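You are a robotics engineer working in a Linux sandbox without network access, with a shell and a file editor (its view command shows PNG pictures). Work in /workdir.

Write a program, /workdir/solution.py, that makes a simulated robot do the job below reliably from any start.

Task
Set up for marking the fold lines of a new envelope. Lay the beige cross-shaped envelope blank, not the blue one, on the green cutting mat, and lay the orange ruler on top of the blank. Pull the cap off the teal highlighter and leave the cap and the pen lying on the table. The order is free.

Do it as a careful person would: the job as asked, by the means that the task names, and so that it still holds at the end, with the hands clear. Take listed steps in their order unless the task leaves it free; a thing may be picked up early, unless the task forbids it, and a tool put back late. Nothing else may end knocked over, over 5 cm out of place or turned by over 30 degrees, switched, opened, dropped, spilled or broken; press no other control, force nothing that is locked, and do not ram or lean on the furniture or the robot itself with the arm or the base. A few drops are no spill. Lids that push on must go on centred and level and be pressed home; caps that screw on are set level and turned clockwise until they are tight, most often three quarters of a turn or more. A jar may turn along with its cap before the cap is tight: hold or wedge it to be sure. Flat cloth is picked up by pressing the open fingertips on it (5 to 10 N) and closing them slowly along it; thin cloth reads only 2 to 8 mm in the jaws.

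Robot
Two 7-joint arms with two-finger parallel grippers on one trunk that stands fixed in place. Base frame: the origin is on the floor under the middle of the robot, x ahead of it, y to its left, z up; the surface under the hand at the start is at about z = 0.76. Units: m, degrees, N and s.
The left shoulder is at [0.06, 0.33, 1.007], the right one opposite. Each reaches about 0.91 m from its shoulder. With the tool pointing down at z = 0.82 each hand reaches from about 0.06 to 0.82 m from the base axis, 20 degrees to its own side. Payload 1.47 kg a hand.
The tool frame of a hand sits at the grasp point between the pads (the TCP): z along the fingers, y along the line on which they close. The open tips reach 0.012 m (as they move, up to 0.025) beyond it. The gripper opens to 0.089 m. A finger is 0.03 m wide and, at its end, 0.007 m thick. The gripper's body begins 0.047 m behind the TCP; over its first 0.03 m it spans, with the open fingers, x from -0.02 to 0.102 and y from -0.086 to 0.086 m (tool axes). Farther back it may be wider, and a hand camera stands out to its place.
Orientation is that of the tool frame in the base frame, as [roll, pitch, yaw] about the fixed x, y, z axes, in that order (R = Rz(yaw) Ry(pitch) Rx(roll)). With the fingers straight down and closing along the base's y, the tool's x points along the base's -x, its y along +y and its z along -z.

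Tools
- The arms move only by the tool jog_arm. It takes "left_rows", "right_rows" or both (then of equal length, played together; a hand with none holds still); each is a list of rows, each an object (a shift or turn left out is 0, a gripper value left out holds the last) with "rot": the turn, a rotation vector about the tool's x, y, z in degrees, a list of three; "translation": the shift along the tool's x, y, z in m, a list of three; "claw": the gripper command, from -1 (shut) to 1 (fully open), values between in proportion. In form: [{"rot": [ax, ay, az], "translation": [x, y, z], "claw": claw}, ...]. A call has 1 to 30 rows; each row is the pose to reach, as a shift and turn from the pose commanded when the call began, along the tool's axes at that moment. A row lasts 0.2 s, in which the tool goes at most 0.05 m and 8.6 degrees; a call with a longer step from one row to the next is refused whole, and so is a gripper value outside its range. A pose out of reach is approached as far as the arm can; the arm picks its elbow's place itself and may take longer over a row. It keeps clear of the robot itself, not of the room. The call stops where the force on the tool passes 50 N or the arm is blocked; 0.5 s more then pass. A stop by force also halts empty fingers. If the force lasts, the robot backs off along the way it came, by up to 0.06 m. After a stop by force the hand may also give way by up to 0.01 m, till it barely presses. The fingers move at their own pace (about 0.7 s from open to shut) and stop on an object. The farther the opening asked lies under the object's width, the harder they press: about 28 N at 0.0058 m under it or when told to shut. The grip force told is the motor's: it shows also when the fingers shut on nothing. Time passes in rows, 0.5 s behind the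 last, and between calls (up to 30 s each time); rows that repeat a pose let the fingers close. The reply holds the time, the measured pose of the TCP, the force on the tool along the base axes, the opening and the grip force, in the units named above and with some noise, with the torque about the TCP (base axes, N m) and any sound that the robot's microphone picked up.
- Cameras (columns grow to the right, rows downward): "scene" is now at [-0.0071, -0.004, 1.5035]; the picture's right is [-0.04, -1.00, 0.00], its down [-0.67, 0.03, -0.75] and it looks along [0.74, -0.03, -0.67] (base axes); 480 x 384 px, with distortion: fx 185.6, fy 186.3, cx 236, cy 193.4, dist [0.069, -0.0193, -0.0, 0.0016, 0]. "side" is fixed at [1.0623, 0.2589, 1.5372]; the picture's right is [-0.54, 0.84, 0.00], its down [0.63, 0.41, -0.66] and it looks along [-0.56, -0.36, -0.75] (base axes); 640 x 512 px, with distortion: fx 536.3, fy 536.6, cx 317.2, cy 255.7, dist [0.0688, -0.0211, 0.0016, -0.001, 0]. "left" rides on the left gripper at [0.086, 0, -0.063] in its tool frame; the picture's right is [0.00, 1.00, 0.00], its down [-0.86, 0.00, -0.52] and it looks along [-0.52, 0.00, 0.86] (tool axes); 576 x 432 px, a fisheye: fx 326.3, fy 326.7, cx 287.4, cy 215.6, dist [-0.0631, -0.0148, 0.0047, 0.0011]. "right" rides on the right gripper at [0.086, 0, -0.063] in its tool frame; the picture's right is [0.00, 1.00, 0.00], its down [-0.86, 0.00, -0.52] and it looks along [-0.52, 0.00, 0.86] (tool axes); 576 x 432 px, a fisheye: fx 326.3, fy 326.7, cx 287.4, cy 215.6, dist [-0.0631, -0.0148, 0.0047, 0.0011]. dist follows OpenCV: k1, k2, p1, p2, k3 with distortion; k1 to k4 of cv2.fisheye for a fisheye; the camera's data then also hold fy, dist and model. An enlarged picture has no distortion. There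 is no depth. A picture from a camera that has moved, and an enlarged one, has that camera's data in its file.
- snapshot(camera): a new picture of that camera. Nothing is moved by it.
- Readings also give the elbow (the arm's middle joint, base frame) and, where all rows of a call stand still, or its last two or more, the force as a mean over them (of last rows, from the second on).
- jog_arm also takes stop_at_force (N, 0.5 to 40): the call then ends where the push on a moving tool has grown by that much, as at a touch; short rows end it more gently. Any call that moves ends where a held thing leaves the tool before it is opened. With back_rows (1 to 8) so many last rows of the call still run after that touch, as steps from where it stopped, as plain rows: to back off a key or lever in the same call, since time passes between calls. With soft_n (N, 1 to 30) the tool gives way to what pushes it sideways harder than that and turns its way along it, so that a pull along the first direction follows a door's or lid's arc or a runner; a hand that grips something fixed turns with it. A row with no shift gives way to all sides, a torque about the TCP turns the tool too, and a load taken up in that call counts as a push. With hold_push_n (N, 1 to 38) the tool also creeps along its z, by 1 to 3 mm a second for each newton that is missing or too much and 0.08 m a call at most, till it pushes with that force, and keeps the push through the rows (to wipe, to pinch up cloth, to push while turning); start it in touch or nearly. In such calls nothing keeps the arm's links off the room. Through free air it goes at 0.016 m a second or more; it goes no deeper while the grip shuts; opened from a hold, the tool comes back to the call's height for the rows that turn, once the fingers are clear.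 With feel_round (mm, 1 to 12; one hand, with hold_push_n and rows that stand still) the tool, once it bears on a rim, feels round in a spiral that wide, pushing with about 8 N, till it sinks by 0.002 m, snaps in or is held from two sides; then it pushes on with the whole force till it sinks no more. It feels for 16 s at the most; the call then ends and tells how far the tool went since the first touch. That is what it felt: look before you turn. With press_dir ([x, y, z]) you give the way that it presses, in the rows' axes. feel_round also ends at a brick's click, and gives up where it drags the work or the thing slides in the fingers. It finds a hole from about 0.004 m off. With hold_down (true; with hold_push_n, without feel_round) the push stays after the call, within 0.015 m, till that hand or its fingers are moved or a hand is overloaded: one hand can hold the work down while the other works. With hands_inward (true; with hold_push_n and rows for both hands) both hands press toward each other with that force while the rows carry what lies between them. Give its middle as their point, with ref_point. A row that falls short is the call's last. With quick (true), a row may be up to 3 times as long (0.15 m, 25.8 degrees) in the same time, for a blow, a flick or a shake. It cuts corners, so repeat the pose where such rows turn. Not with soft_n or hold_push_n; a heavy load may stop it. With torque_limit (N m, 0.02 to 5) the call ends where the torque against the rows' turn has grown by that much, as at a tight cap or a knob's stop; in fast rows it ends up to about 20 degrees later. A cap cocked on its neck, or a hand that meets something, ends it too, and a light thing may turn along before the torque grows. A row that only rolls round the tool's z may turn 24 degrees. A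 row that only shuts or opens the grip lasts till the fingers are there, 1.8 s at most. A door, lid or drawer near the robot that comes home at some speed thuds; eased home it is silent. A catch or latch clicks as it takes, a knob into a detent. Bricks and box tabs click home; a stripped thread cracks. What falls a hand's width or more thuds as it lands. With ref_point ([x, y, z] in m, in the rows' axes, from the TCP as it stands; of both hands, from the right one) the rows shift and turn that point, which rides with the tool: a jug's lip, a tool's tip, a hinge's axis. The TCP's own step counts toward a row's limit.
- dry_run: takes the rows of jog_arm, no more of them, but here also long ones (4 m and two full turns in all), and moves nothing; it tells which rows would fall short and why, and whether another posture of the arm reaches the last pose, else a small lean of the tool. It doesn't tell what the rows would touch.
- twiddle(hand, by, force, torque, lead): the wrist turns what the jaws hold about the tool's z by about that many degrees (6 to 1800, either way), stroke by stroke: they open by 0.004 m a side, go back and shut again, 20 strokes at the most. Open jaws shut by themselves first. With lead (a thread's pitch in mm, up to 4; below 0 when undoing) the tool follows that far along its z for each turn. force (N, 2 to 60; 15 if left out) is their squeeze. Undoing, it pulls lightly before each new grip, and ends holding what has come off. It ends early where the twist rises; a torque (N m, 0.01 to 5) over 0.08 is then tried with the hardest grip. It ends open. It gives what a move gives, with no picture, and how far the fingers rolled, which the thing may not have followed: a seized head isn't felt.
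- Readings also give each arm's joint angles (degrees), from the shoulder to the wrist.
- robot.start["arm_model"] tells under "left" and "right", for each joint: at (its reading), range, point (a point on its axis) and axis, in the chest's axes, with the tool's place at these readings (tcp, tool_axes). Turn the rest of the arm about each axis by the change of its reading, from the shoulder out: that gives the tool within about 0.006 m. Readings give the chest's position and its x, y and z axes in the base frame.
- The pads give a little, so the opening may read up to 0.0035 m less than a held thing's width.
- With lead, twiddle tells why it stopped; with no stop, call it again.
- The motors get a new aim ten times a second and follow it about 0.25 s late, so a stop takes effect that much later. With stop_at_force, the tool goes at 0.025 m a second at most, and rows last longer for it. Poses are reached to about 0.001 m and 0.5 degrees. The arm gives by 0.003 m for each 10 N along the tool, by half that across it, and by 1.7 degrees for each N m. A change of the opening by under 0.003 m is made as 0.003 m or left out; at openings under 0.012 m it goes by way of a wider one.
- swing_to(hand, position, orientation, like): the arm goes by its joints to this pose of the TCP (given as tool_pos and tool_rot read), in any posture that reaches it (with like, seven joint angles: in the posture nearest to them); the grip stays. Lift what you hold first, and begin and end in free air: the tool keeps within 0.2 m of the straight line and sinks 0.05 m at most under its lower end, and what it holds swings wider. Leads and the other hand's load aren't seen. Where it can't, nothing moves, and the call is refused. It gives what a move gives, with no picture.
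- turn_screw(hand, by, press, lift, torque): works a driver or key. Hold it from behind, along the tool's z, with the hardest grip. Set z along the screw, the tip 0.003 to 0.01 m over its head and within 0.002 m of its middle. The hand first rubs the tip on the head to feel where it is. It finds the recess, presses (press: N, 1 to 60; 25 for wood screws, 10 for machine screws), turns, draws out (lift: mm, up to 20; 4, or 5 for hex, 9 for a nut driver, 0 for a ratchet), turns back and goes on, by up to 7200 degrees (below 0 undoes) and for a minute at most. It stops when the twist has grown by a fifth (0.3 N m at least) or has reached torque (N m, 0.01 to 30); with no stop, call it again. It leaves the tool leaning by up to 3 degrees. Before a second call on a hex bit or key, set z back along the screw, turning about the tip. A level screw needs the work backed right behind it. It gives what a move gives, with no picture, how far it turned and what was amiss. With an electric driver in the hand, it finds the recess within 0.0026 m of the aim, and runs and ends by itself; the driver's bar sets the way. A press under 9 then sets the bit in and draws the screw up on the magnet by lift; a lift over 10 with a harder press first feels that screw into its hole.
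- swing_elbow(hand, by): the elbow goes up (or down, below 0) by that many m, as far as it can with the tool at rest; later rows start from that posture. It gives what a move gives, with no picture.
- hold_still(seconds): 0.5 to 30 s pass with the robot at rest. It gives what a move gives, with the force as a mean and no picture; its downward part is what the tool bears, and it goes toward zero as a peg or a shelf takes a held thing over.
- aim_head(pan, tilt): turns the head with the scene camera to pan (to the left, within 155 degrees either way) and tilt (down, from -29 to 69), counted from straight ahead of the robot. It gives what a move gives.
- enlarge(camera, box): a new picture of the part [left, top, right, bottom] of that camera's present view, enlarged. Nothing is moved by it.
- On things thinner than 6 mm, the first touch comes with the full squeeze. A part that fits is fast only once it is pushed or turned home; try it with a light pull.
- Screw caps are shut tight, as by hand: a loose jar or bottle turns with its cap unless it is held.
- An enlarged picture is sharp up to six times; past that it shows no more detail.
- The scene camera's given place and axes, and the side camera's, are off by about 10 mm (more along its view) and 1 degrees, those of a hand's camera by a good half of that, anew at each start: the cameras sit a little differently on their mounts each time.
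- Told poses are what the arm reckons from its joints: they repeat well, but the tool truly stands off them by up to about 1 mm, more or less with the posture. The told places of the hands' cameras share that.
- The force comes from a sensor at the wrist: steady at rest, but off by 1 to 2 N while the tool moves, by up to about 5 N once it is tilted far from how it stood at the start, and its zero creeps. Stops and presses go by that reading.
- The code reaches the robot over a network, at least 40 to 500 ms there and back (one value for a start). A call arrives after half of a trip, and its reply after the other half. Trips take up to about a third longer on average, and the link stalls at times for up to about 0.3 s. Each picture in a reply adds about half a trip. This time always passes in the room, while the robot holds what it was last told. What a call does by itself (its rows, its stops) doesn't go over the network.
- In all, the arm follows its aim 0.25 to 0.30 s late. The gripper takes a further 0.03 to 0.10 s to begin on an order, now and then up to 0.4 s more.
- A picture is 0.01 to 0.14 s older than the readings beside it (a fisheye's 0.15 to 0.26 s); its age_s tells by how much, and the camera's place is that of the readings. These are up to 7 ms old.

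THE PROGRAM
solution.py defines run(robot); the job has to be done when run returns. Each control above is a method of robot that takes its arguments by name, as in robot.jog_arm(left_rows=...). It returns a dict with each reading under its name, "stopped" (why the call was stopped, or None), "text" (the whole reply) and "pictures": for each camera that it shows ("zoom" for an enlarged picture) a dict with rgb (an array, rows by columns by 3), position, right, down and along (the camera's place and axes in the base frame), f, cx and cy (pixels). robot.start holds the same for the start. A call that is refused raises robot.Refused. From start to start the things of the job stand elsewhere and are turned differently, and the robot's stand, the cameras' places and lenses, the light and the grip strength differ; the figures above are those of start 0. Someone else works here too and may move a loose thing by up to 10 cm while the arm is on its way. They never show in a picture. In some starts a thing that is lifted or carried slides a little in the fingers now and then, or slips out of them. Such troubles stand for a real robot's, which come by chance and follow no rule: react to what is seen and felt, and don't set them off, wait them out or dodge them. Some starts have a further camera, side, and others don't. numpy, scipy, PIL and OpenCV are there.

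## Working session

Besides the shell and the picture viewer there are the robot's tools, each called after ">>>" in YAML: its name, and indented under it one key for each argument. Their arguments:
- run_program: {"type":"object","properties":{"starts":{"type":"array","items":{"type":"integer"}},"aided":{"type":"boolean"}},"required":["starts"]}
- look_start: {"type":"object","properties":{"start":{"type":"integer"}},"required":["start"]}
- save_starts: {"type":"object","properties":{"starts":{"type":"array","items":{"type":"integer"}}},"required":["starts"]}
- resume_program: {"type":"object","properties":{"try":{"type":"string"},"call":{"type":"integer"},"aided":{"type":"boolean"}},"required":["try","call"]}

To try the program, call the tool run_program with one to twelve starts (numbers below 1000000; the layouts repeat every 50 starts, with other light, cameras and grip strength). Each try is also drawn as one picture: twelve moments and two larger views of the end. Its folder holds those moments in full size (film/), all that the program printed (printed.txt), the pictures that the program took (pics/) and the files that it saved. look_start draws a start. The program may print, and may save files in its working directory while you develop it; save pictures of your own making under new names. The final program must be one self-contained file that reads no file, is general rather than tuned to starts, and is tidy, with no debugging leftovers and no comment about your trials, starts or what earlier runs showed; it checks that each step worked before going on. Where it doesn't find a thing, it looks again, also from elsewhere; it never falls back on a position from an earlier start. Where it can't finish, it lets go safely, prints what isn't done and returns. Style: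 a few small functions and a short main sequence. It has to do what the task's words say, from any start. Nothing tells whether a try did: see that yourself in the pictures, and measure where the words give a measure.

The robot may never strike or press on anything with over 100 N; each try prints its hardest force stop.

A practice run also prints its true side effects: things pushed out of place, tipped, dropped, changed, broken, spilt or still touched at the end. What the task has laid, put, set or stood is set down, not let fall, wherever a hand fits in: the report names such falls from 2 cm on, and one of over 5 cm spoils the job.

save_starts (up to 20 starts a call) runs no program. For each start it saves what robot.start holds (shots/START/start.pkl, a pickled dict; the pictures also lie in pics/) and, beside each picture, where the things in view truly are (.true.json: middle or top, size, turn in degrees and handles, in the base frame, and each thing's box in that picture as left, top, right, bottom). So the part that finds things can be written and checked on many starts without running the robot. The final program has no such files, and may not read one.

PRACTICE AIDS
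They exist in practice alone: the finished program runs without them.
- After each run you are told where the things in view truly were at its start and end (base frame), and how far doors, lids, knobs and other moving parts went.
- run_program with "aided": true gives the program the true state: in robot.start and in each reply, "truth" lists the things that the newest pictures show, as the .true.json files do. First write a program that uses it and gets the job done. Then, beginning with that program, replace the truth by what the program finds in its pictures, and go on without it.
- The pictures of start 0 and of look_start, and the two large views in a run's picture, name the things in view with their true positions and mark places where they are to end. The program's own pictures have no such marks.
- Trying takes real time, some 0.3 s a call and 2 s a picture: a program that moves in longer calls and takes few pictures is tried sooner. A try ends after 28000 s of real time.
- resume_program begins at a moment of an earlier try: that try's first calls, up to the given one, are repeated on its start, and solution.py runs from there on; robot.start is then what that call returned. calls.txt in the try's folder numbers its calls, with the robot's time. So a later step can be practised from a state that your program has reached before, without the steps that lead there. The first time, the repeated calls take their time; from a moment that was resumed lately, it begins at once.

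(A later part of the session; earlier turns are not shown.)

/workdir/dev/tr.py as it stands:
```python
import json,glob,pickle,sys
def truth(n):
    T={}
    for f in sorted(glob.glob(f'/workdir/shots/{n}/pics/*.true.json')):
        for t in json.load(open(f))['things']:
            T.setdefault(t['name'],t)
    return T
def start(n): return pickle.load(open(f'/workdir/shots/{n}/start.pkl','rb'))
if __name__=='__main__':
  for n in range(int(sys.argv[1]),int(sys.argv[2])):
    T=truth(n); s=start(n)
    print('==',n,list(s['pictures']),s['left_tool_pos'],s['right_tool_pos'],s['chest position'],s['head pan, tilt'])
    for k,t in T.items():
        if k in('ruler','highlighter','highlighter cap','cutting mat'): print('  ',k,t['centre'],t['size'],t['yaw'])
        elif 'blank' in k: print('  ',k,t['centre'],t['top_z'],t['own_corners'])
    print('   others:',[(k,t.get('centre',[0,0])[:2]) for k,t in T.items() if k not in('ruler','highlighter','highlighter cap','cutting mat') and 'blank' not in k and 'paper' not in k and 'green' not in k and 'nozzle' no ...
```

View /workdir/dev/m1.png

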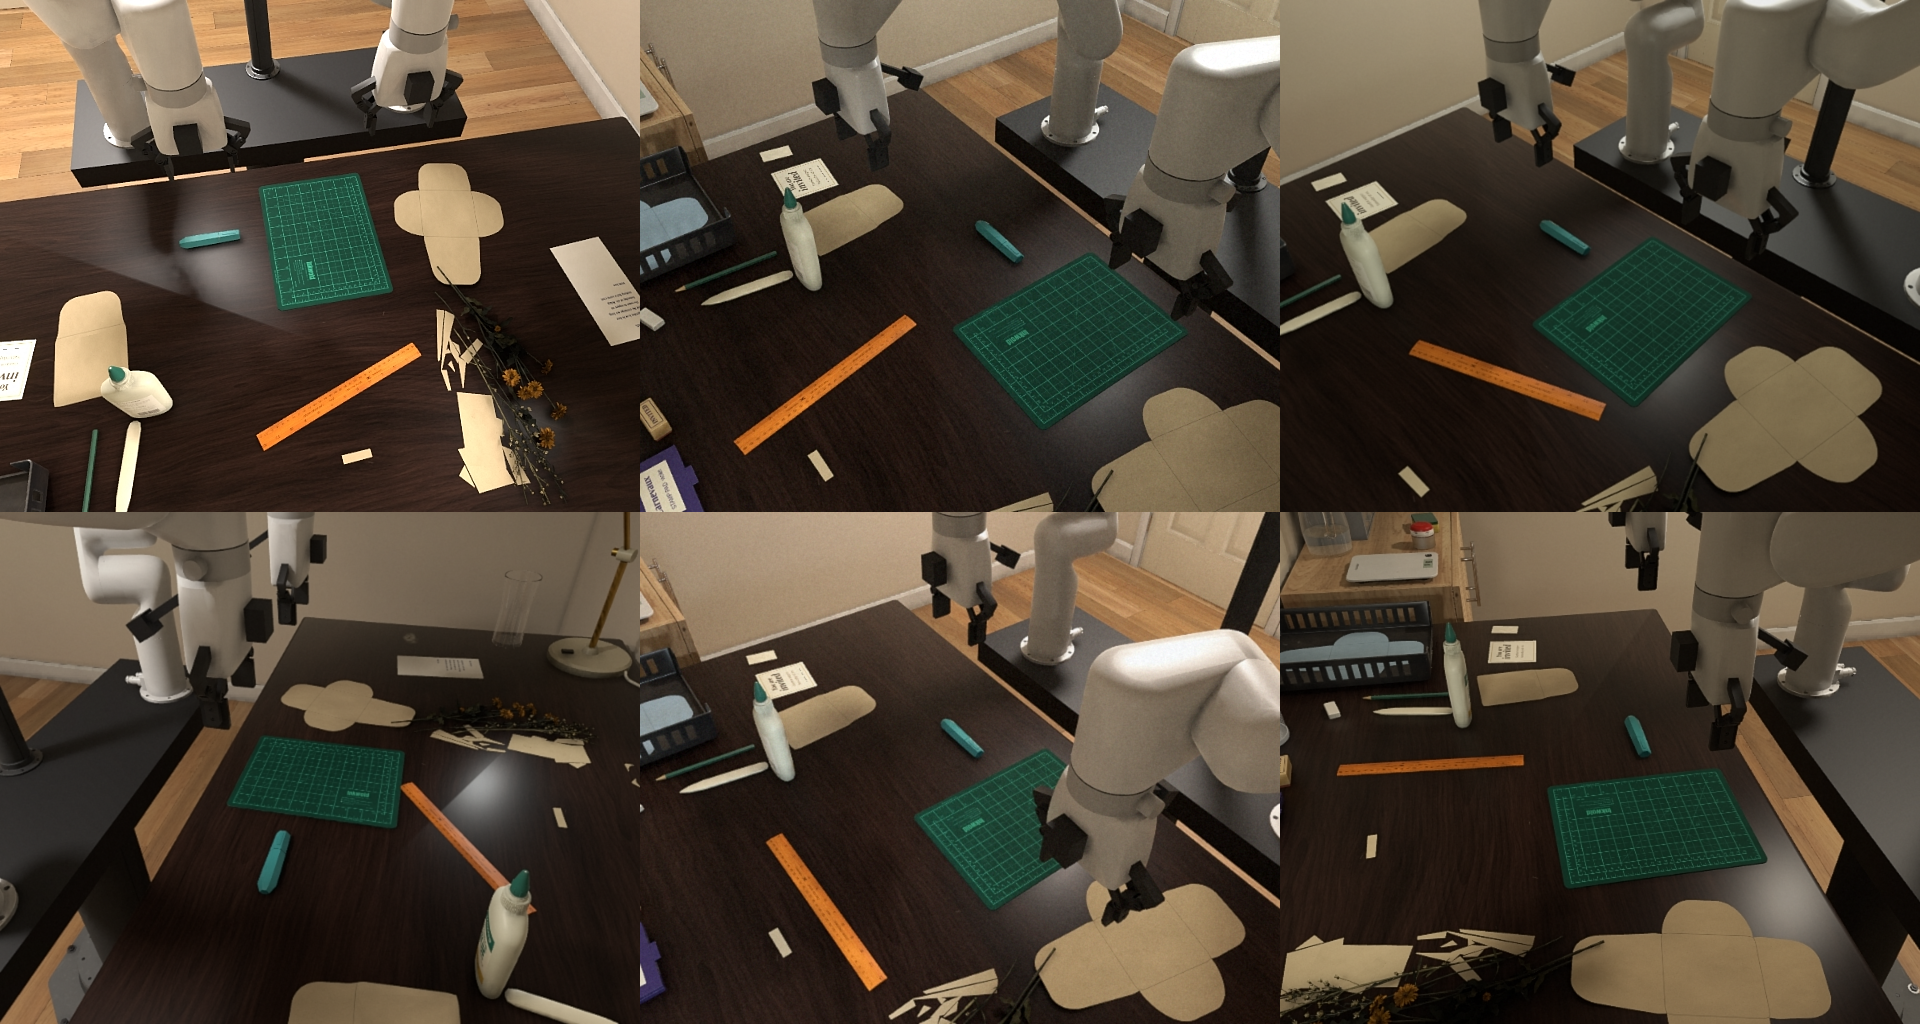

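```bash
cd /workdir; python3 - <<'E'
from PIL import Image
a=Image.open('shots/3/pics/000_side.png').crop((380,320,640,512)).resize((1040,768),Image.LANCZOS)
b=Image.open('shots/1/pics/000_side.png').crop((380,150,600,400)).resize((676,768),Image.LANCZOS)
W=Image.new('RGB',(1716,768)); W.paste(a,(0,0)); W.paste(b,(1040,0)); W.save('dev/m1.png')
ims=[Image.open(f'/workdir/shots/{n}/pics/000_{c}.png') for n in (5,9) for c in ('left','right','scene')]
W=Image.new('RGB',(576*3,432*2))
for i,m in enumerate(ims): W.paste(m,(576*(i%3),432*(i//3)))
W.save('/workdir/dev/m2.png')
import sys; sys.path.insert(0,'dev')
from tr import *
for n in range(40):
    T=truth(n)
    for k in ('chrysanthemum spray','aster sprig','left table drawer'):
        if k in T and n<12: print(n,T[k])
E
```

```text
4 {'name': 'left table drawer', 'centre': [0.487, 0.42, 0.664], 'handles': [[0.298, 0.42, 0.675]], 'moves': 'slides', 'axis': [-1.0, 0.0, 0.0], 'now': 0.0, 'shut_open': [0.0, 0.31]}
5 {'name': 'chrysanthemum spray', 'centre': [0.716, 0.326, 0.782], 'size': [0.123, 0.311, 0.045], 'yaw': -90.0, 'tilt': 0, 'foot_top_z': [0.759, 0.805], 'box': [277, 166, 370, 350]}
8 {'name': 'chrysanthemum spray', 'centre': [0.666, 0.276, 0.782], 'size': [0.123, 0.311, 0.045], 'yaw': -90.0, 'tilt': 0, 'foot_top_z': [0.759, 0.805], 'box': [338, 129, 413, 341]}
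10 {'name': 'chrysanthemum spray', 'centre': [0.666, 0.276, 0.782], 'size': [0.123, 0.311, 0.045], 'yaw': -90.0, 'tilt': 0, 'foot_top_z': [0.759, 0.805], 'box': [340, 171, 416, 350]}
```

View /workdir/dev/m1.png

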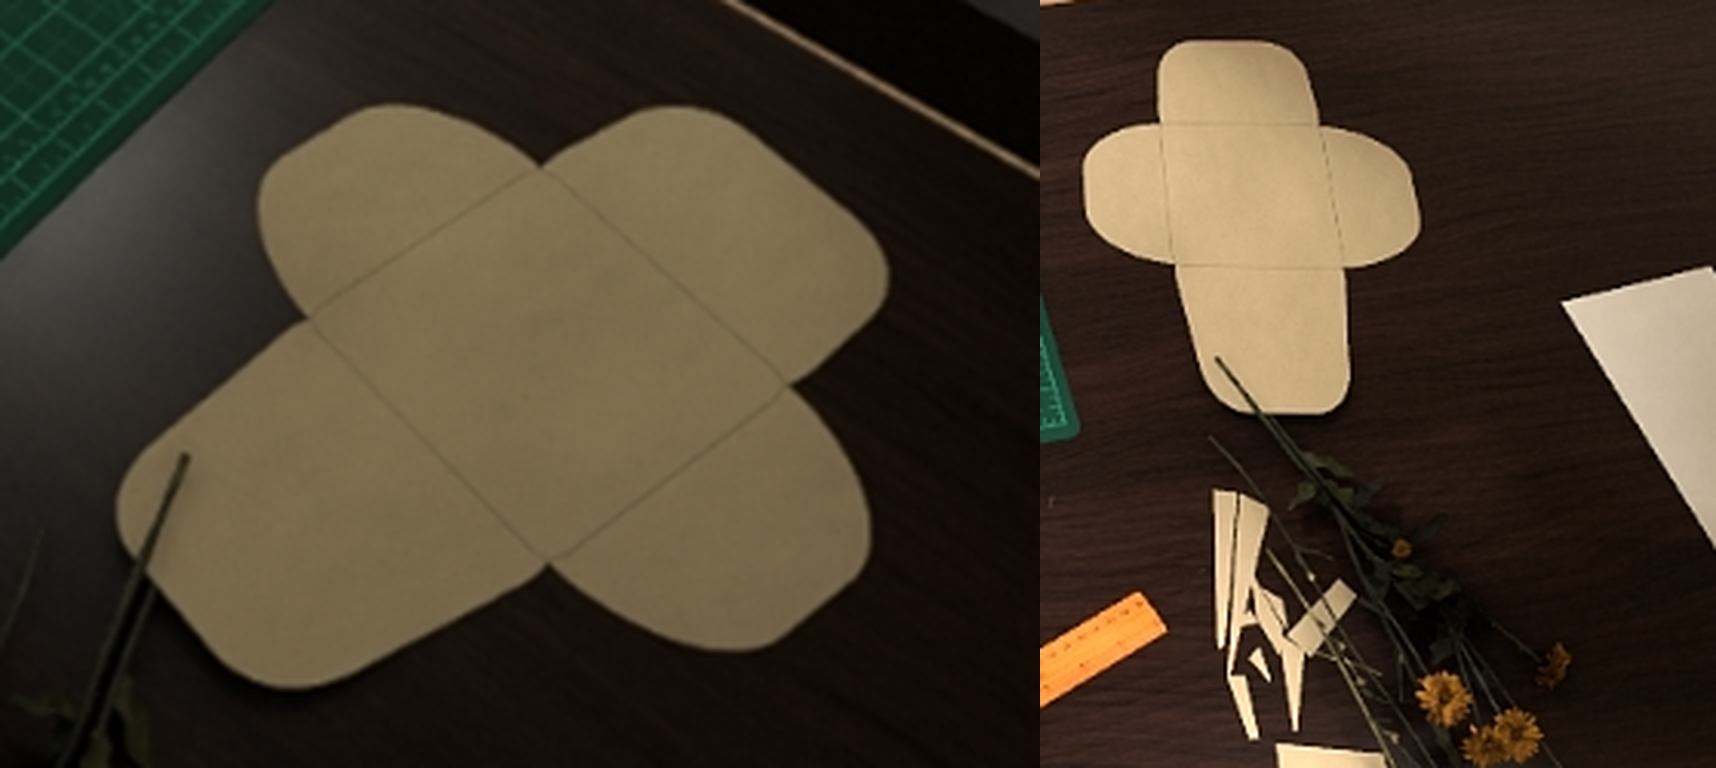

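View /workdir/dev/m2.png

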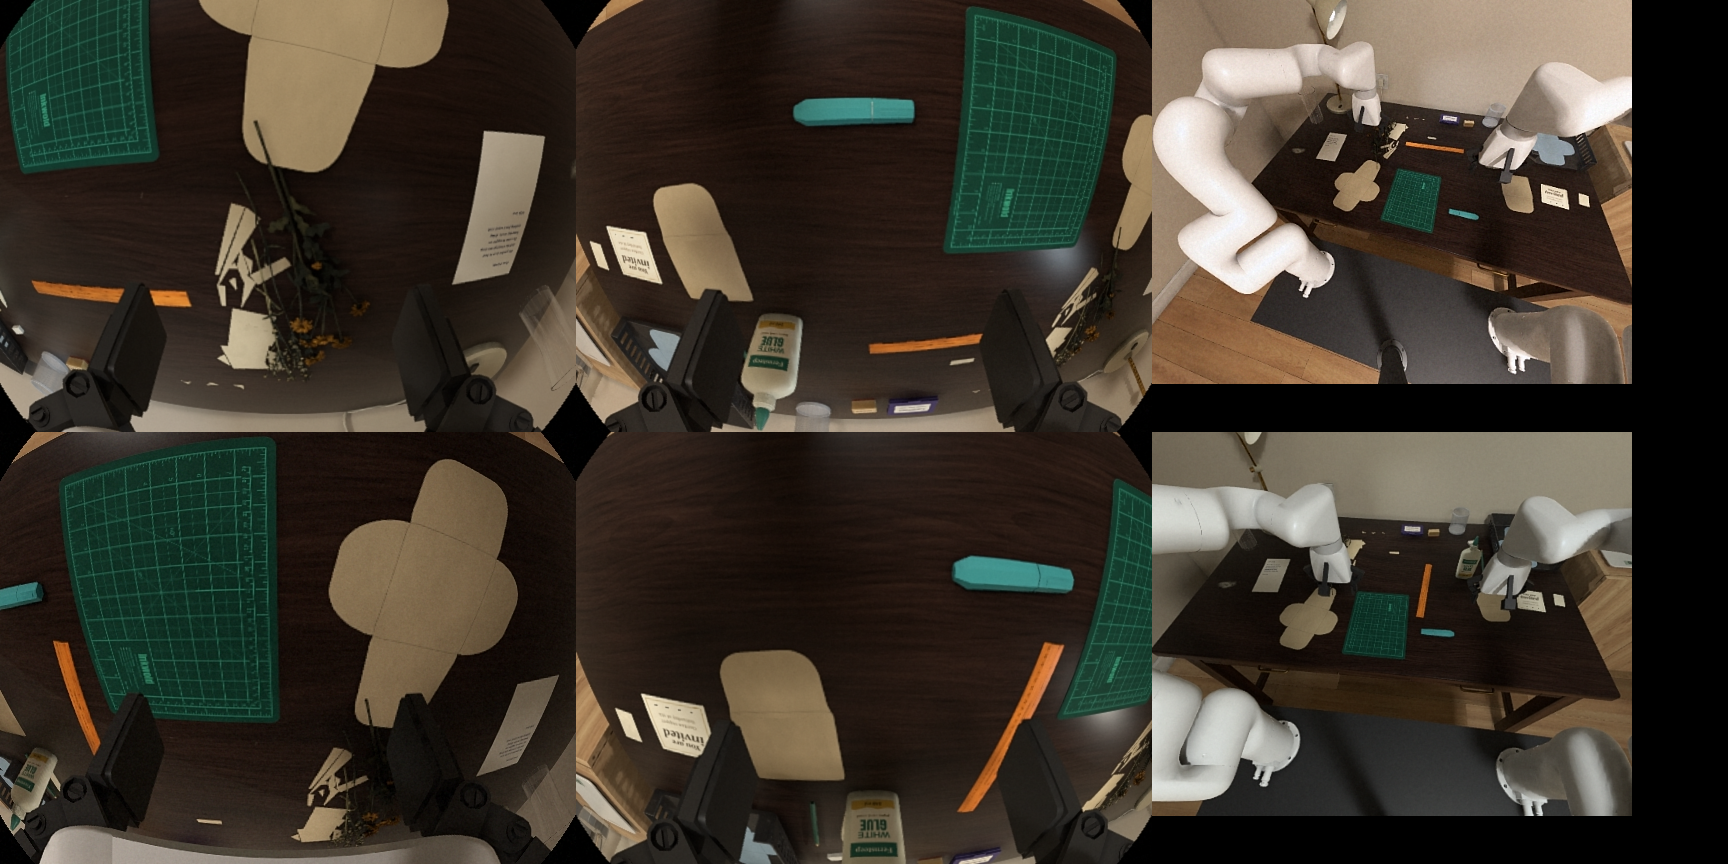

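```bash
cd /workdir; cat > dev/lib.py <<'E'
import numpy as np
import cv2
from scipy.spatial.transform import Rotation as Rot, Slerp

def tool_rot(yaw=0.0, lean=0.0, side=0.0):
    """Fingers down; heading yaw (camera behind), leaning forward about the closing line."""
    return (Rot.from_euler('z', yaw, degrees=True) * Rot.from_euler('x', side, degrees=True)
            * Rot.from_euler('y', 180 - lean, degrees=True))

class Rig:
    def __init__(self, robot):
        self.robot = robot
        self.last = robot.start
        self.cmd = {}
        self.claw = {}
        for h in ('left', 'right'):
            self.sync(h)
            self.claw[h] = None
    def pos(self, h): return np.array(self.last[h + '_tool_pos'])
    def rot(self, h): return Rot.from_euler('xyz', self.last[h + '_tool_rot'], degrees=True)
    def force(self, h): return np.array(self.last[h + '_force'])
    def sync(self, h): self.cmd[h] = (self.pos(h), self.rot(h))
    def path(self, h, pos, rot, n):
        p0, r0 = self.cmd[h]
        v = (r0.inv() * rot).as_rotvec()
        return [(p0 + (pos - p0) * t, r0 * Rot.from_rotvec(v * t)) for t in np.arange(1, n + 1) / n]
    def rows(self, h, poses, claw):
        p0, r0 = self.cmd[h]
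        out = []
        for p, r in poses:
            row = {'translation': r0.inv().apply(p - p0).tolist(), 'rot': (r0.inv() * r).as_rotvec(degrees=True).tolist()}
            if claw is not None: row['claw'] = float(claw)
            out.append(row)
        return out
    def move(self, goals, step=0.04, turn=8.0, hold=0, **kw):
        n = 1
        G = {}
        for h, g in goals.items():
            p = self.cmd[h][0] if g[0] is None else np.array(g[0], float)
            r = self.cmd[h][1] if g[1] is None else g[1]
            G[h] = (p, r, g[2] if len(g) > 2 else None)
            n = max(n, int(np.ceil(np.linalg.norm(p - self.cmd[h][0]) / step)), int(np.ceil(np.degrees((self.cmd[h][1].inv() * r).magnitude()) / turn)))
        paths = {h: self.path(h, g[0], g[1], n) + [g[:2]] * hold for h, g in G.items()}
        for i in range(0, n + hold, 30):
            a = {h + '_rows': self.rows(h, paths[h][i:i + 30], G[h][2]) for h in G}
            self.last = self.robot.jog_arm(**a, **kw)
            for h in G:
                self.cmd[h] = paths[h][i:i + 30][-1]
                if self.last['stopped'] or 'hold_push_n' in kw or np.linalg.norm(self.pos(h) - self.cmd[h][0]) > 0.012: self.sync(h)
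            if self.last['stopped']: break
        return self.last
    def go(self, h, pos=None, rot=None, claw=None, **kw):
        return self.move({h: (pos, rot, claw)}, **kw)
    def by(self, h, d, rot=None, claw=None, **kw):
        return self.go(h, self.cmd[h][0] + d, rot, claw, **kw)
    def say(self, tag, h):
        L = self.last
        print(tag, 't', L['time_s'], L[h + '_tool_pos'], L[h + '_tool_rot'], 'F', L[h + '_force'], 'open', L[h + '_opening'], L[h + '_finger_force'], 'J', L[h + '_joint angles'], 'stop:', L['stopped'])
    def true(self, *names):
        for t in self.last.get('truth', []) if not isinstance(self.last.get('truth'), dict) else self.last['truth']['things']:
            if t['name'] in names: print('   ', {k: v for k, v in t.items() if k not in ('box', 'corners')})

def thing(reply, name):
    T = reply['truth']
    if isinstance(T, dict): T = T['things']
    return next((t for t in T if t['name'] == name), None)
E
cat > dev/e1.py <<'E'
def run(robot):
    g = Rig(robot)
    print(type(robot.start['truth']))
    b = np.array(thing(robot.start, 'envelope blank')['centre'])
    r = g.go('left', [b[0]-0.02, b[1], 0.95], tool_rot(0), -1)
    print(r['text']); print(r['pictures'].keys())
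    r = robot.snapshot(camera='left'); print(r['text'][:300])
    r = g.go('left', [b[0]-0.02, b[1], 0.80])
    g.say('above', 'left')
    r = g.go('left', [b[0]-0.02, b[1], 0.75], step=0.002, stop_at_force=3)
    g.say('touch', 'left'); print(r['text'])
    g.go('left', hold=3, hold_push_n=4)
    g.say('push', 'left'); print(g.last['text'])
    g.by('left', [-0.05, 0, 0], step=0.005, hold_push_n=4)
    g.say('slide', 'left'); g.last = robot.snapshot(camera='side'); g.true('envelope blank', 'chrysanthemum spray')
    g.by('left', [0, -0.05, 0], step=0.005, hold_push_n=4)
    g.say('slide', 'left'); g.last = robot.snapshot(camera='side'); g.true('envelope blank', 'cutting mat')
    g.by('left', [0, -0.04, 0], step=0.005, hold_push_n=4)
    g.say('slide', 'left'); g.last = robot.snapshot(camera='side'); g.true('envelope blank', 'cutting mat')
    g.by('left', [0, 0, 0.1])
    robot.snapshot(camera='left')
E
cat dev/lib.py dev/e1.py > solution.py
```

```text
(no output)
```

>>> run_program:
  starts: [0]
  aided: true

```text
start 0: the program ran to its end; ended at 20 s after 13 calls; force stops 0; side effects: none; picture: runs/003_start0/film.png
truly, at the start (base frame, m): envelope blank middle [0.504, 0.267, 0.761], its own corners [[0.375, 0.338, 0.76], [0.357, 0.254, 0.76], [0.642, 0.2, 0.765], [0.657, 0.272, 0.765]], 100% lying open; green mat top [0.5, 0.0, 0.762], turned 0.0 degrees; ruler middle [0.829, -0.095, 0.761], turned 92.0 degrees; highlighter middle [0.47, -0.23, 0.768], turned -89.0 degrees; cutting mat middle [0.5, 0.0, 0.761], turned 0.0 degrees; highlighter cap middle [0.469, -0.183, 0.769], turned 91.0 degrees; glue nozzle middle [0.783, -0.34, 0.935], turned to 0.0 degrees (shut 0.0, open 180.0); long thin paper wedge middle [0.747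, 0.169, 0.76], its own corners [[0.703, 0.192, 0.76], [0.699, 0.179, 0.76], [0.794, 0.151, 0.76], [0.793, 0.155, 0.76]], 100% lying open; right table drawer middle [0.487, -0.37, 0.664], slid to 0.0 (shut 0.0, open 0.31); long wide paper wedge middle [0.76, 0.176, 0.76], its own corners [[0.716, 0.208, 0.761], [0.703, 0.194, 0.76], [0.81, 0.151, 0.761], [0.716, 0.208, 0.761]], 100% lying open; finished envelope middle [0.667, -0.441, 0.761], its own corners [[0.555, -0.406, 0.76], [0.561, -0.492, 0.76], [0.644, -0.48, 0.761], [0.639, -0.406, 0.761]], 52% lying open; paper scrap middle [0.781, 0.172, 0.76], its own corners [[0.775, 0.176, 0.76], [0.775, 0.176, 0.76], [0.783, 0.167, 0.76], [0.783, 0.178, 0.76]], 100% lying open; paper scrap middle [0.779, 0.192, 0.76], its own corners [[0.772, 0.196, 0.76], [0.764, 0.187, 0.76], [0.79, 0.193, 0.76], [0.79, 0.193, 0.76]], 100% lying open; paper strip middle [0.781, 0.184, 0.76], its own corners [[0.753, 0.184, 0.76], [0.753, 0.184, 0.76], [0.804, 0.184, 0.76], [0.788, 0.191, 0.76]], 100% lying open; glue bottle middle [0.783, -0.34, 0.842], turned -90.0 degrees; paper strip middle [0.786, 0.216, 0.76], its own corners [[0.766, 0.233, 0.76], [0.793, 0.192, 0.76], [0.808, 0.201, 0.76], [0.777, 0.239, 0.76]], 100% lying open
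truly, at the end (base frame, m): envelope blank middle [0.453, 0.241, 0.761], its own corners [[0.325, 0.316, 0.76], [0.305, 0.232, 0.76], [0.588, 0.169, 0.76], [0.606, 0.241, 0.76]], 100% lying open; green mat top [0.5, 0.0, 0.762], turned 0.0 degrees; ruler middle [0.829, -0.095, 0.761], turned 92.0 degrees; highlighter middle [0.47, -0.23, 0.768], turned -89.0 degrees; cutting mat middle [0.5, 0.0, 0.761], turned 0.0 degrees; highlighter cap middle [0.469, -0.183, 0.769], turned 91.0 degrees; left table drawer middle [0.487, 0.37, 0.664], slid to 0.0 (shut 0.0, open 0.31); long thin paper wedge middle [0.747, 0.169, 0.76], its own corners [[0.703, 0.192, 0.76], [0.699, 0.179, 0.76], [0.794, 0.151, 0.76], [0.793, 0.155, 0.76]], 100% lying open; long wide paper wedge middle [0.76, 0.176, 0.76], its own corners [[0.716, 0.208, 0.761], [0.703, 0.194, 0.76], [0.81, 0.151, 0.761], [0.716, 0.208, 0.761]], 100% lying open; paper scrap middle [0.779, 0.192, 0.76], its own corners [[0.772, 0.196, 0.76], [0.764, 0.187, 0.76], [0.79, 0.193, 0.76], [0.79, 0.193, 0.76]], 100% lying open; glue nozzle middle [0.783, -0.34, 0.935], turned to 0.0 degrees (shut 0.0, open 180.0); paper scrap middle [0.781, 0.172, 0.76], its own corners [[0.775, 0.176, 0.76], [0.775, 0.176, 0.76], [0.783, 0.167, 0.76], [0.783, 0.178, 0.76]], 100% lying open; paper strip middle [0.781, 0.184, 0.76], its own corners [[0.753, 0.184, 0.76], [0.753, 0.184, 0.76], [0.804, 0.184, 0.76], [0.788, 0.191, 0.76]], 100% lying open; paper strip middle [0.786, 0.216, 0.76], its own corners [[0.766, 0.233, 0.76], [0.793, 0.192, 0.76], [0.808, 0.201, 0.76], [0.777, 0.239, 0.76]], 100% lying open; right table drawer middle [0.487, -0.37, 0.664], slid to 0.0 (shut 0.0, open 0.31); finished envelope middle [0.667, -0.441,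 0.761], its own corners [[0.555, -0.406, 0.76], [0.561, -0.492, 0.76], [0.644, -0.48, 0.761], [0.639, -0.406, 0.761]], 52% lying open
truly, parts that move: glue nozzle turns from 0 (shut) to 180 (open) degrees: 0 at the start, 0 to 0 on the way, 0 at the end; right table drawer slides from 0 (shut) to 310 (open) mm: 0 at the start, 0 to 0 on the way, 0 at the end; left table drawer slides from 0 (shut) to 310 (open) mm: 0 at the start, 0 to 0 on the way, 0 at the end
topped in row 10 (left hand): the force on the tool changed by as much as was asked; the commanded pose now lies on the row's line, as far along as the tool got
push t 8.1 [0.4847, 0.2668, 0.7851] [179.9, 0.0, -179.8] F [-0.3, 0.2, 4.0] open 0.0 22.8 J [14.7, 11.4, -6.1, 137.3, 2.1, 31.4, -172.9] stop: None
time_s: 8.1
left_tool_pos: [0.4847, 0.2668, 0.7851]
left_tool_rot: [179.9, 0.0, -179.8]
left_force: [-0.3, 0.2, 4.0]
left_mean force: [-0.54, 0.14, 3.7]
left_moment: [0.02, 0.02, 0.0]
left_opening: 0.0
left_finger_force: 22.8
left_joint angles: [14.7, 11.4, -6.1, 137.3, 2.1, 31.4, -172.9]
left_elbow: [0.1672, 0.308, 1.2841]
right_tool_pos: [0.4334, -0.2875, 1.0287]
right_tool_rot: [-180.0, 0.0, -180.0]
right_force: [0.1, 0.0, 0.0]
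right_mean force: [0.2, 0.01, 0.03]
right_moment: [0.0, 0.01, 0.01]
right_opening: 0.0887
right_finger_force: 0.0
right_joint angles: [82.6, -45.1, -55.5, 124.2, -35.8, 86.3, -140.5]
right_elbow: [0.0791, -0.5211, 1.235]
left joints allow a turn about the tool's z of: [0.0, -360.0]
chest position: [-0.0003, -0.0001, 1.0069]
chest axes: [[1.0, 0.0, 0.0001], [0.0, 1.0, 0.0], [-0.0001, 0.0, 1.0]]
head pan, tilt: [-2.4, 41.8]
slide t 10.9 [0.4353, 0.267, 0.785] [179.9, 0.1, -179.8] F [0.7, -0.2, 3.2] open 0.0 22.4 J [15.3, 4.0, -5.6, 147.6, 0.6, 28.4, -170.6] stop: None
    {'name': 'envelope blank', 'centre': [0.456, 0.266, 0.76], 'top_z': 0.761, 'own_corners': [[0.326, 0.338, 0.76], [0.308, 0.253, 0.76], [0.594, 0.2, 0.76], [0.609, 0.272, 0.76]], 'lies_open': 1.0}
slide t 14.2 [0.4342, 0.2174, 0.785] [179.9, 0.0, -179.7] F [0.1, 1.2, 4.3] open 0.0 23.0 J [19.0, 5.6, -2.2, 145.3, 0.1, 29.1, -163.0] stop: None
    {'name': 'envelope blank', 'centre': [0.455, 0.217, 0.762], 'top_z': 0.771, 'own_corners': [[0.325, 0.288, 0.76], [0.307, 0.204, 0.76], [0.593, 0.151, 0.765], [0.608, 0.223, 0.76]], 'lies_open': 1.0}
    {'name': 'cutting mat', 'centre': [0.5, 0.0, 0.761], 'size': [0.3, 0.222, 0.002], 'yaw': 0.0, 'tilt': 0, 'foot_top_z': [0.76, 0.762]}
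slide t 17.2 [0.4342, 0.1775, 0.7851] [179.9, 0.0, -179.8] F [-0.1, 1.6, 4.4] open 0.0 22.6 J [22.0, 7.6, 0.3, 142.6, -0.3, 29.9, -157.3] stop: None
    {'name': 'envelope blank', 'centre': [0.455, 0.181, 0.769], 'top_z': 0.799, 'own_corners': [[0.325, 0.248, 0.76], [0.307, 0.164, 0.764], [0.591, 0.118, 0.798], [0.608, 0.183, 0.767]], 'lies_open': 0.95}
    {'name': 'cutting mat', 'centre': [0.5, 0.0, 0.761], 'size': [0.3, 0.222, 0.002], 'yaw': 0.0, 'tilt': 0, 'foot_top_z': [0.76, 0.762]}
```

```bash
cd /workdir; ls runs/003_start0 runs/003_start0/*/; head -40 runs/003_start0/printed.txt; cat runs/003_start0/calls.txt | cut -c1-200
```

```text
runs/003_start0:
calls.txt
film
film.png
pics
printed.txt
solution.py

runs/003_start0/film/:
00_0s.png
01_0s.png
02_7s.png
03_7s.png
04_7s.png
05_14s.png
06_14s.png
07_19s.png
08_19s.png
09_19s.png
10_20s.png
11_20s.png

runs/003_start0/pics/:
000_left.json
000_left.png
000_right.json
000_right.png
000_scene.json
000_scene.png
000_side.json
000_side.png
002_left.json
002_left.png
008_side.json
008_side.png
011_side.json
011_side.png
013_side.json
013_side.png
015_left.json
015_left.png
<class 'list'>
time_s: 1.7
left_tool_pos: [0.4832, 0.2677, 0.9496]
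left_tool_rot: [180.0, -0.2, -179.8]
left_force: [-0.1, -0.2, 0.1]
left_moment: [0.03, -0.03, 0.0]
left_opening: 0.0
left_finger_force: 22.6
left_joint angles: [15.6, -6.7, -7.0, 127.2, -0.9, 59.6, -170.8]
left_elbow: [0.0791, 0.3309, 1.3038]
right_tool_pos: [0.4335, -0.2876, 1.0286]
right_tool_rot: [-180.0, 0.0, -180.0]
right_force: [0.1, 0.0, -0.2]
right_moment: [0.01, 0.01, 0.01]
right_opening: 0.0887
right_finger_force: 0.1
right_joint angles: [82.6, -45.1, -55.5, 124.2, -35.9, 86.3, -140.5]
right_elbow: [0.0791, -0.5211, 1.235]
left joints allow a turn about the tool's z of: [0.0, -350.0]
chest position: [-0.0002, -0.0001, 1.0069]
chest axes: [[1.0, 0.0, 0.0], [0.0, 1.0, 0.0], [0.0, 0.0, 1.0]]
head pan, tilt: [-2.4, 41.8]
dict_keys([])
taken
above t 3.7 [0.4844, 0.2668, 0.7996] [179.9, -0.2, -179.8] F [0.1, -0.3, -0.2] open 0.0 22.6 J [15.1, 9.2, -6.5, 136.9, 1.7, 34.1, -172.6] stop: None
touch t 6.5 [0.4843, 0.2669, 0.7851] [179.9, -0.1, -179.8] F [-0.1, -0.1, 0.6] open 0.0 22.4 J [14.7, 11.4, -6.1, 137.3, 2.1, 31.6, -172.9] stop: stopped in row 10 (left hand): the force on the tool changed by as much as was asked; the commanded pose now lies on the row's line, as far along as the tool got
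time_s: 6.5
left_tool_pos: [0.4843, 0.2669, 0.7851]
left_tool_rot: [179.9, -0.1, -179.8]
left_force: [-0.1, -0.1, 0.6]
left_moment: [0.02, -0.01, 0.01]
left_opening: 0.0
left_finger_force: 22.4
left_joint angles: [14.7, 11.4, -6.1, 137.3, 2.1, 31.6, -172.9]
left_elbow: [0.1672, 0.308, 1.2841]
right_tool_pos: [0.4334, -0.2875, 1.0287]
right_tool_rot: [-180.0, 0.0, -180.0]
right_force: [0.2, 0.1, 0.1]
right_moment: [-0.01, 0.02, 0.0]
right_opening: 0.0887
1 1.7 s jog_arm
2 2.0 s snapshot
3 3.7 s jog_arm
4 6.5 s jog_arm
5 8.1 s jog_arm
6 10.9 s jog_arm
7 11.2 s snapshot
8 14.2 s jog_arm
9 14.4 s snapshot
10 17.2 s jog_arm
11 17.4 s snapshot
12 19.1 s jog_arm
13 19.4 s snapshot
```

View /workdir/runs/003_start0/film.png

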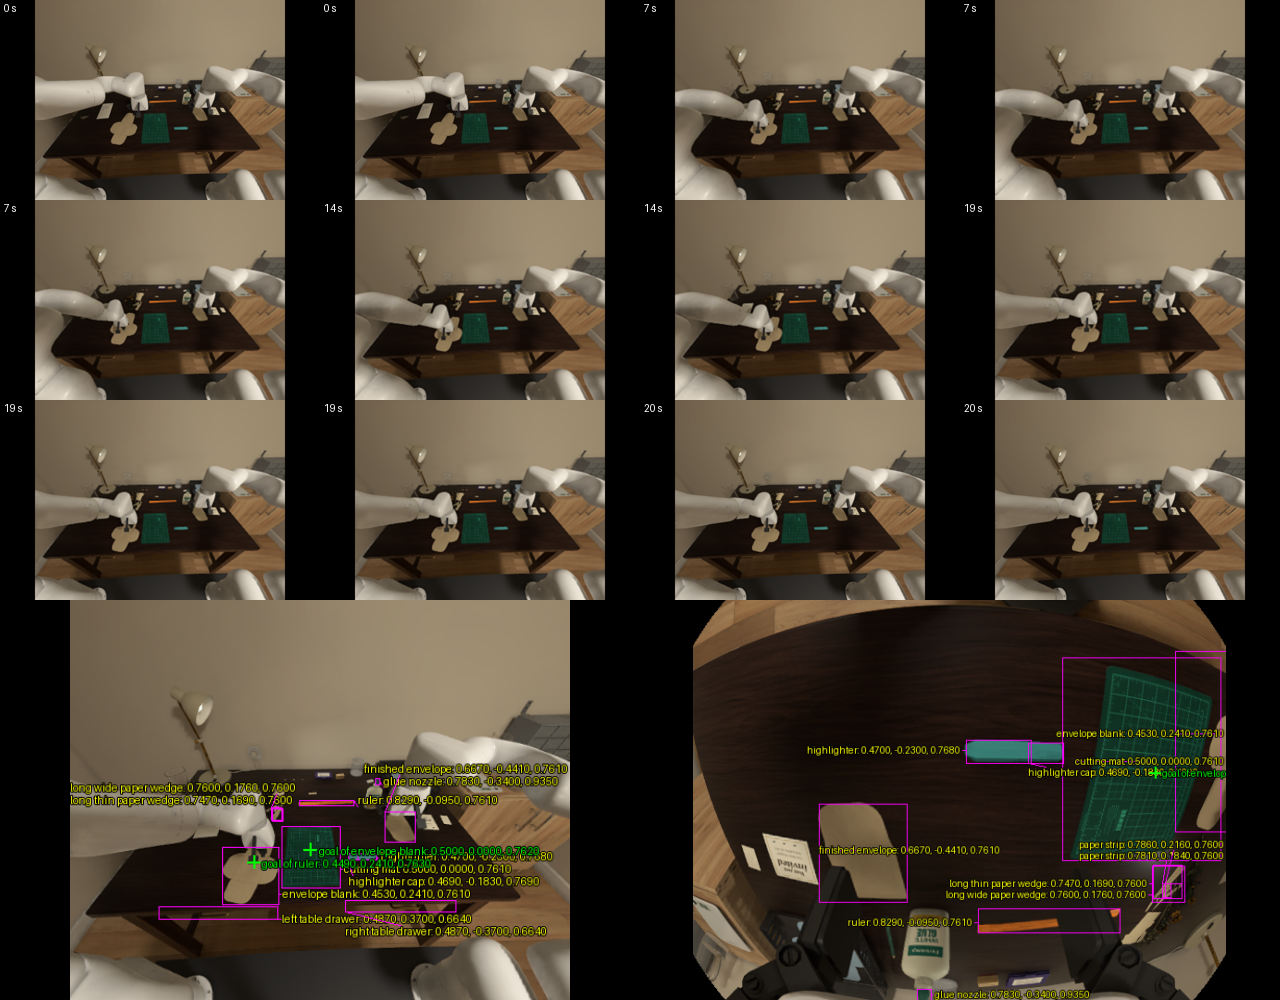

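```bash
cd /workdir; cat > dev/mont.py <<'E'
import sys
from PIL import Image, ImageDraw
# usage: mont.py cols width crop|- files...
cols=int(sys.argv[1]); w=int(sys.argv[2]); crop=sys.argv[3]; fs=sys.argv[4:]
ims=[]
for f in fs:
    m=Image.open(f).convert('RGB')
    if crop!='-': m=m.crop(tuple(int(v) for v in crop.split(',')))
    m=m.resize((w,int(m.height*w/m.width)),Image.LANCZOS)
    ImageDraw.Draw(m).text((3,3),'/'.join(f.split('/')[-3::2]),fill=(255,255,0))
    ims.append(m)
h=max(m.height for m in ims)
W=Image.new('RGB',(w*cols,h*((len(ims)+cols-1)//cols)))
for i,m in enumerate(ims): W.paste(m,(w*(i%cols),h*(i//cols)))
W.save('/workdir/dev/m.png')
E
P=runs/003_start0/pics; python3 dev/mont.py 3 520 320,180,640,470 $P/008_side.png $P/011_side.png $P/013_side.png
```

```text
(no output)
```

View /workdir/dev/m.png

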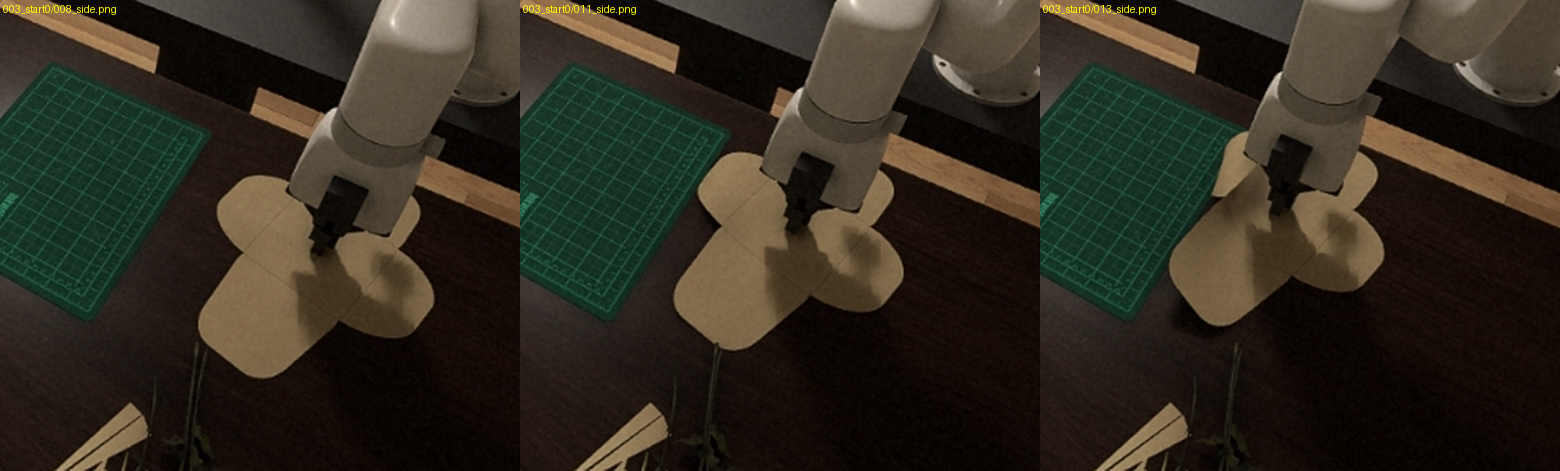

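```bash
cd /workdir; cat > dev/cam.py <<'E'
def project(pic, pts):
    """Pixel places of base-frame points."""
    d = np.asarray(pts, float) - pic['position']
    x, y, z = d @ pic['right'], d @ pic['down'], d @ pic['along']
    k = list(pic.get('dist', [])) + [0.0] * 5
    if pic.get('model') == 'fisheye':
        r = np.hypot(x, y) + 1e-9
        t = np.arctan2(r, z)
        s = t * (1 + k[0] * t**2 + k[1] * t**4 + k[2] * t**6 + k[3] * t**8) / r
        u, v, seen = x * s, y * s, t < 0.97
    else:
        a, b = x / np.maximum(z, 1e-3), y / np.maximum(z, 1e-3)
        q = a * a + b * b
        s = 1 + k[0] * q + k[1] * q**2 + k[4] * q**3
        u = a * s + 2 * k[2] * a * b + k[3] * (q + 2 * a * a)
        v = b * s + 2 * k[3] * a * b + k[2] * (q + 2 * b * b)
        seen = (z > 0) & (q < 2.8)
    px = np.stack([pic['cx'] + pic['f'] * u, pic['cy'] + pic.get('fy', pic['f']) * v], -1)
    return np.where(seen[..., None], px, -1e4)

def plan_view(pic, z, box, res):
    xs = np.arange(box[0], box[1], res); ys = np.arange(box[2], box[3], res)
    X, Y = np.meshgrid(xs, ys, indexing='ij')
    px = project(pic, np.stack([X, Y, np.full_like(X, z)], -1)).astype(np.float32)
    return cv2.remap(pic['rgb'], px[..., 0], px[..., 1], cv2.INTER_LINEAR)
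E
cat > dev/util.py <<'E'
import sys,json; sys.path.insert(0,'/workdir/dev')
import numpy as np, cv2
from tr import *
exec(open('/workdir/dev/cam.py').read())
def loadpic(f):
    d=json.load(open(f.replace('.png','.json')))
    d={k:(np.array(v) if isinstance(v,list) else v) for k,v in d.items()}
    d['rgb']=cv2.imread(f)[...,::-1].copy(); return d
def show(im,box,res,gam=0.6):
    im=(255*(im/255.)**gam).astype(np.uint8)[::-1,::-1].copy()
    for x in np.arange(np.ceil(box[0]*10)/10,box[1],0.1):
        r=int((box[1]-x)/res); cv2.line(im,(0,r),(im.shape[1],r),(255,255,0),1); cv2.putText(im,'%.1f'%x,(2,r-2),0,0.4,(255,255,0))
    for y in np.arange(np.ceil(box[2]*10)/10,box[3],0.1):
        c=int((box[3]-y)/res); cv2.line(im,(c,0),(c,12),(255,255,0),1); cv2.putText(im,'%.1f'%y,(c+2,22),0,0.4,(255,255,0))
    return im
def save(im,f='/workdir/dev/m.png'): cv2.imwrite(f,im[...,::-1])
E
python3 - <<'E'
import sys; sys.path.insert(0,'/workdir/dev')
from util import *
box=(-0.1,1.0,-0.6,0.7);res=0.002
o=[]
for n,c in ((1,'side'),(8,'scene'),(0,'left'),(11,'side'),(11,'scene'),(11,'left')):
    o.append(show(plan_view(start(n)['pictures'][c],0.76,box,res),box,res))
save(np.vstack([np.hstack(o[:3]),np.hstack(o[3:])]))
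E
```

```text
(no output)
```

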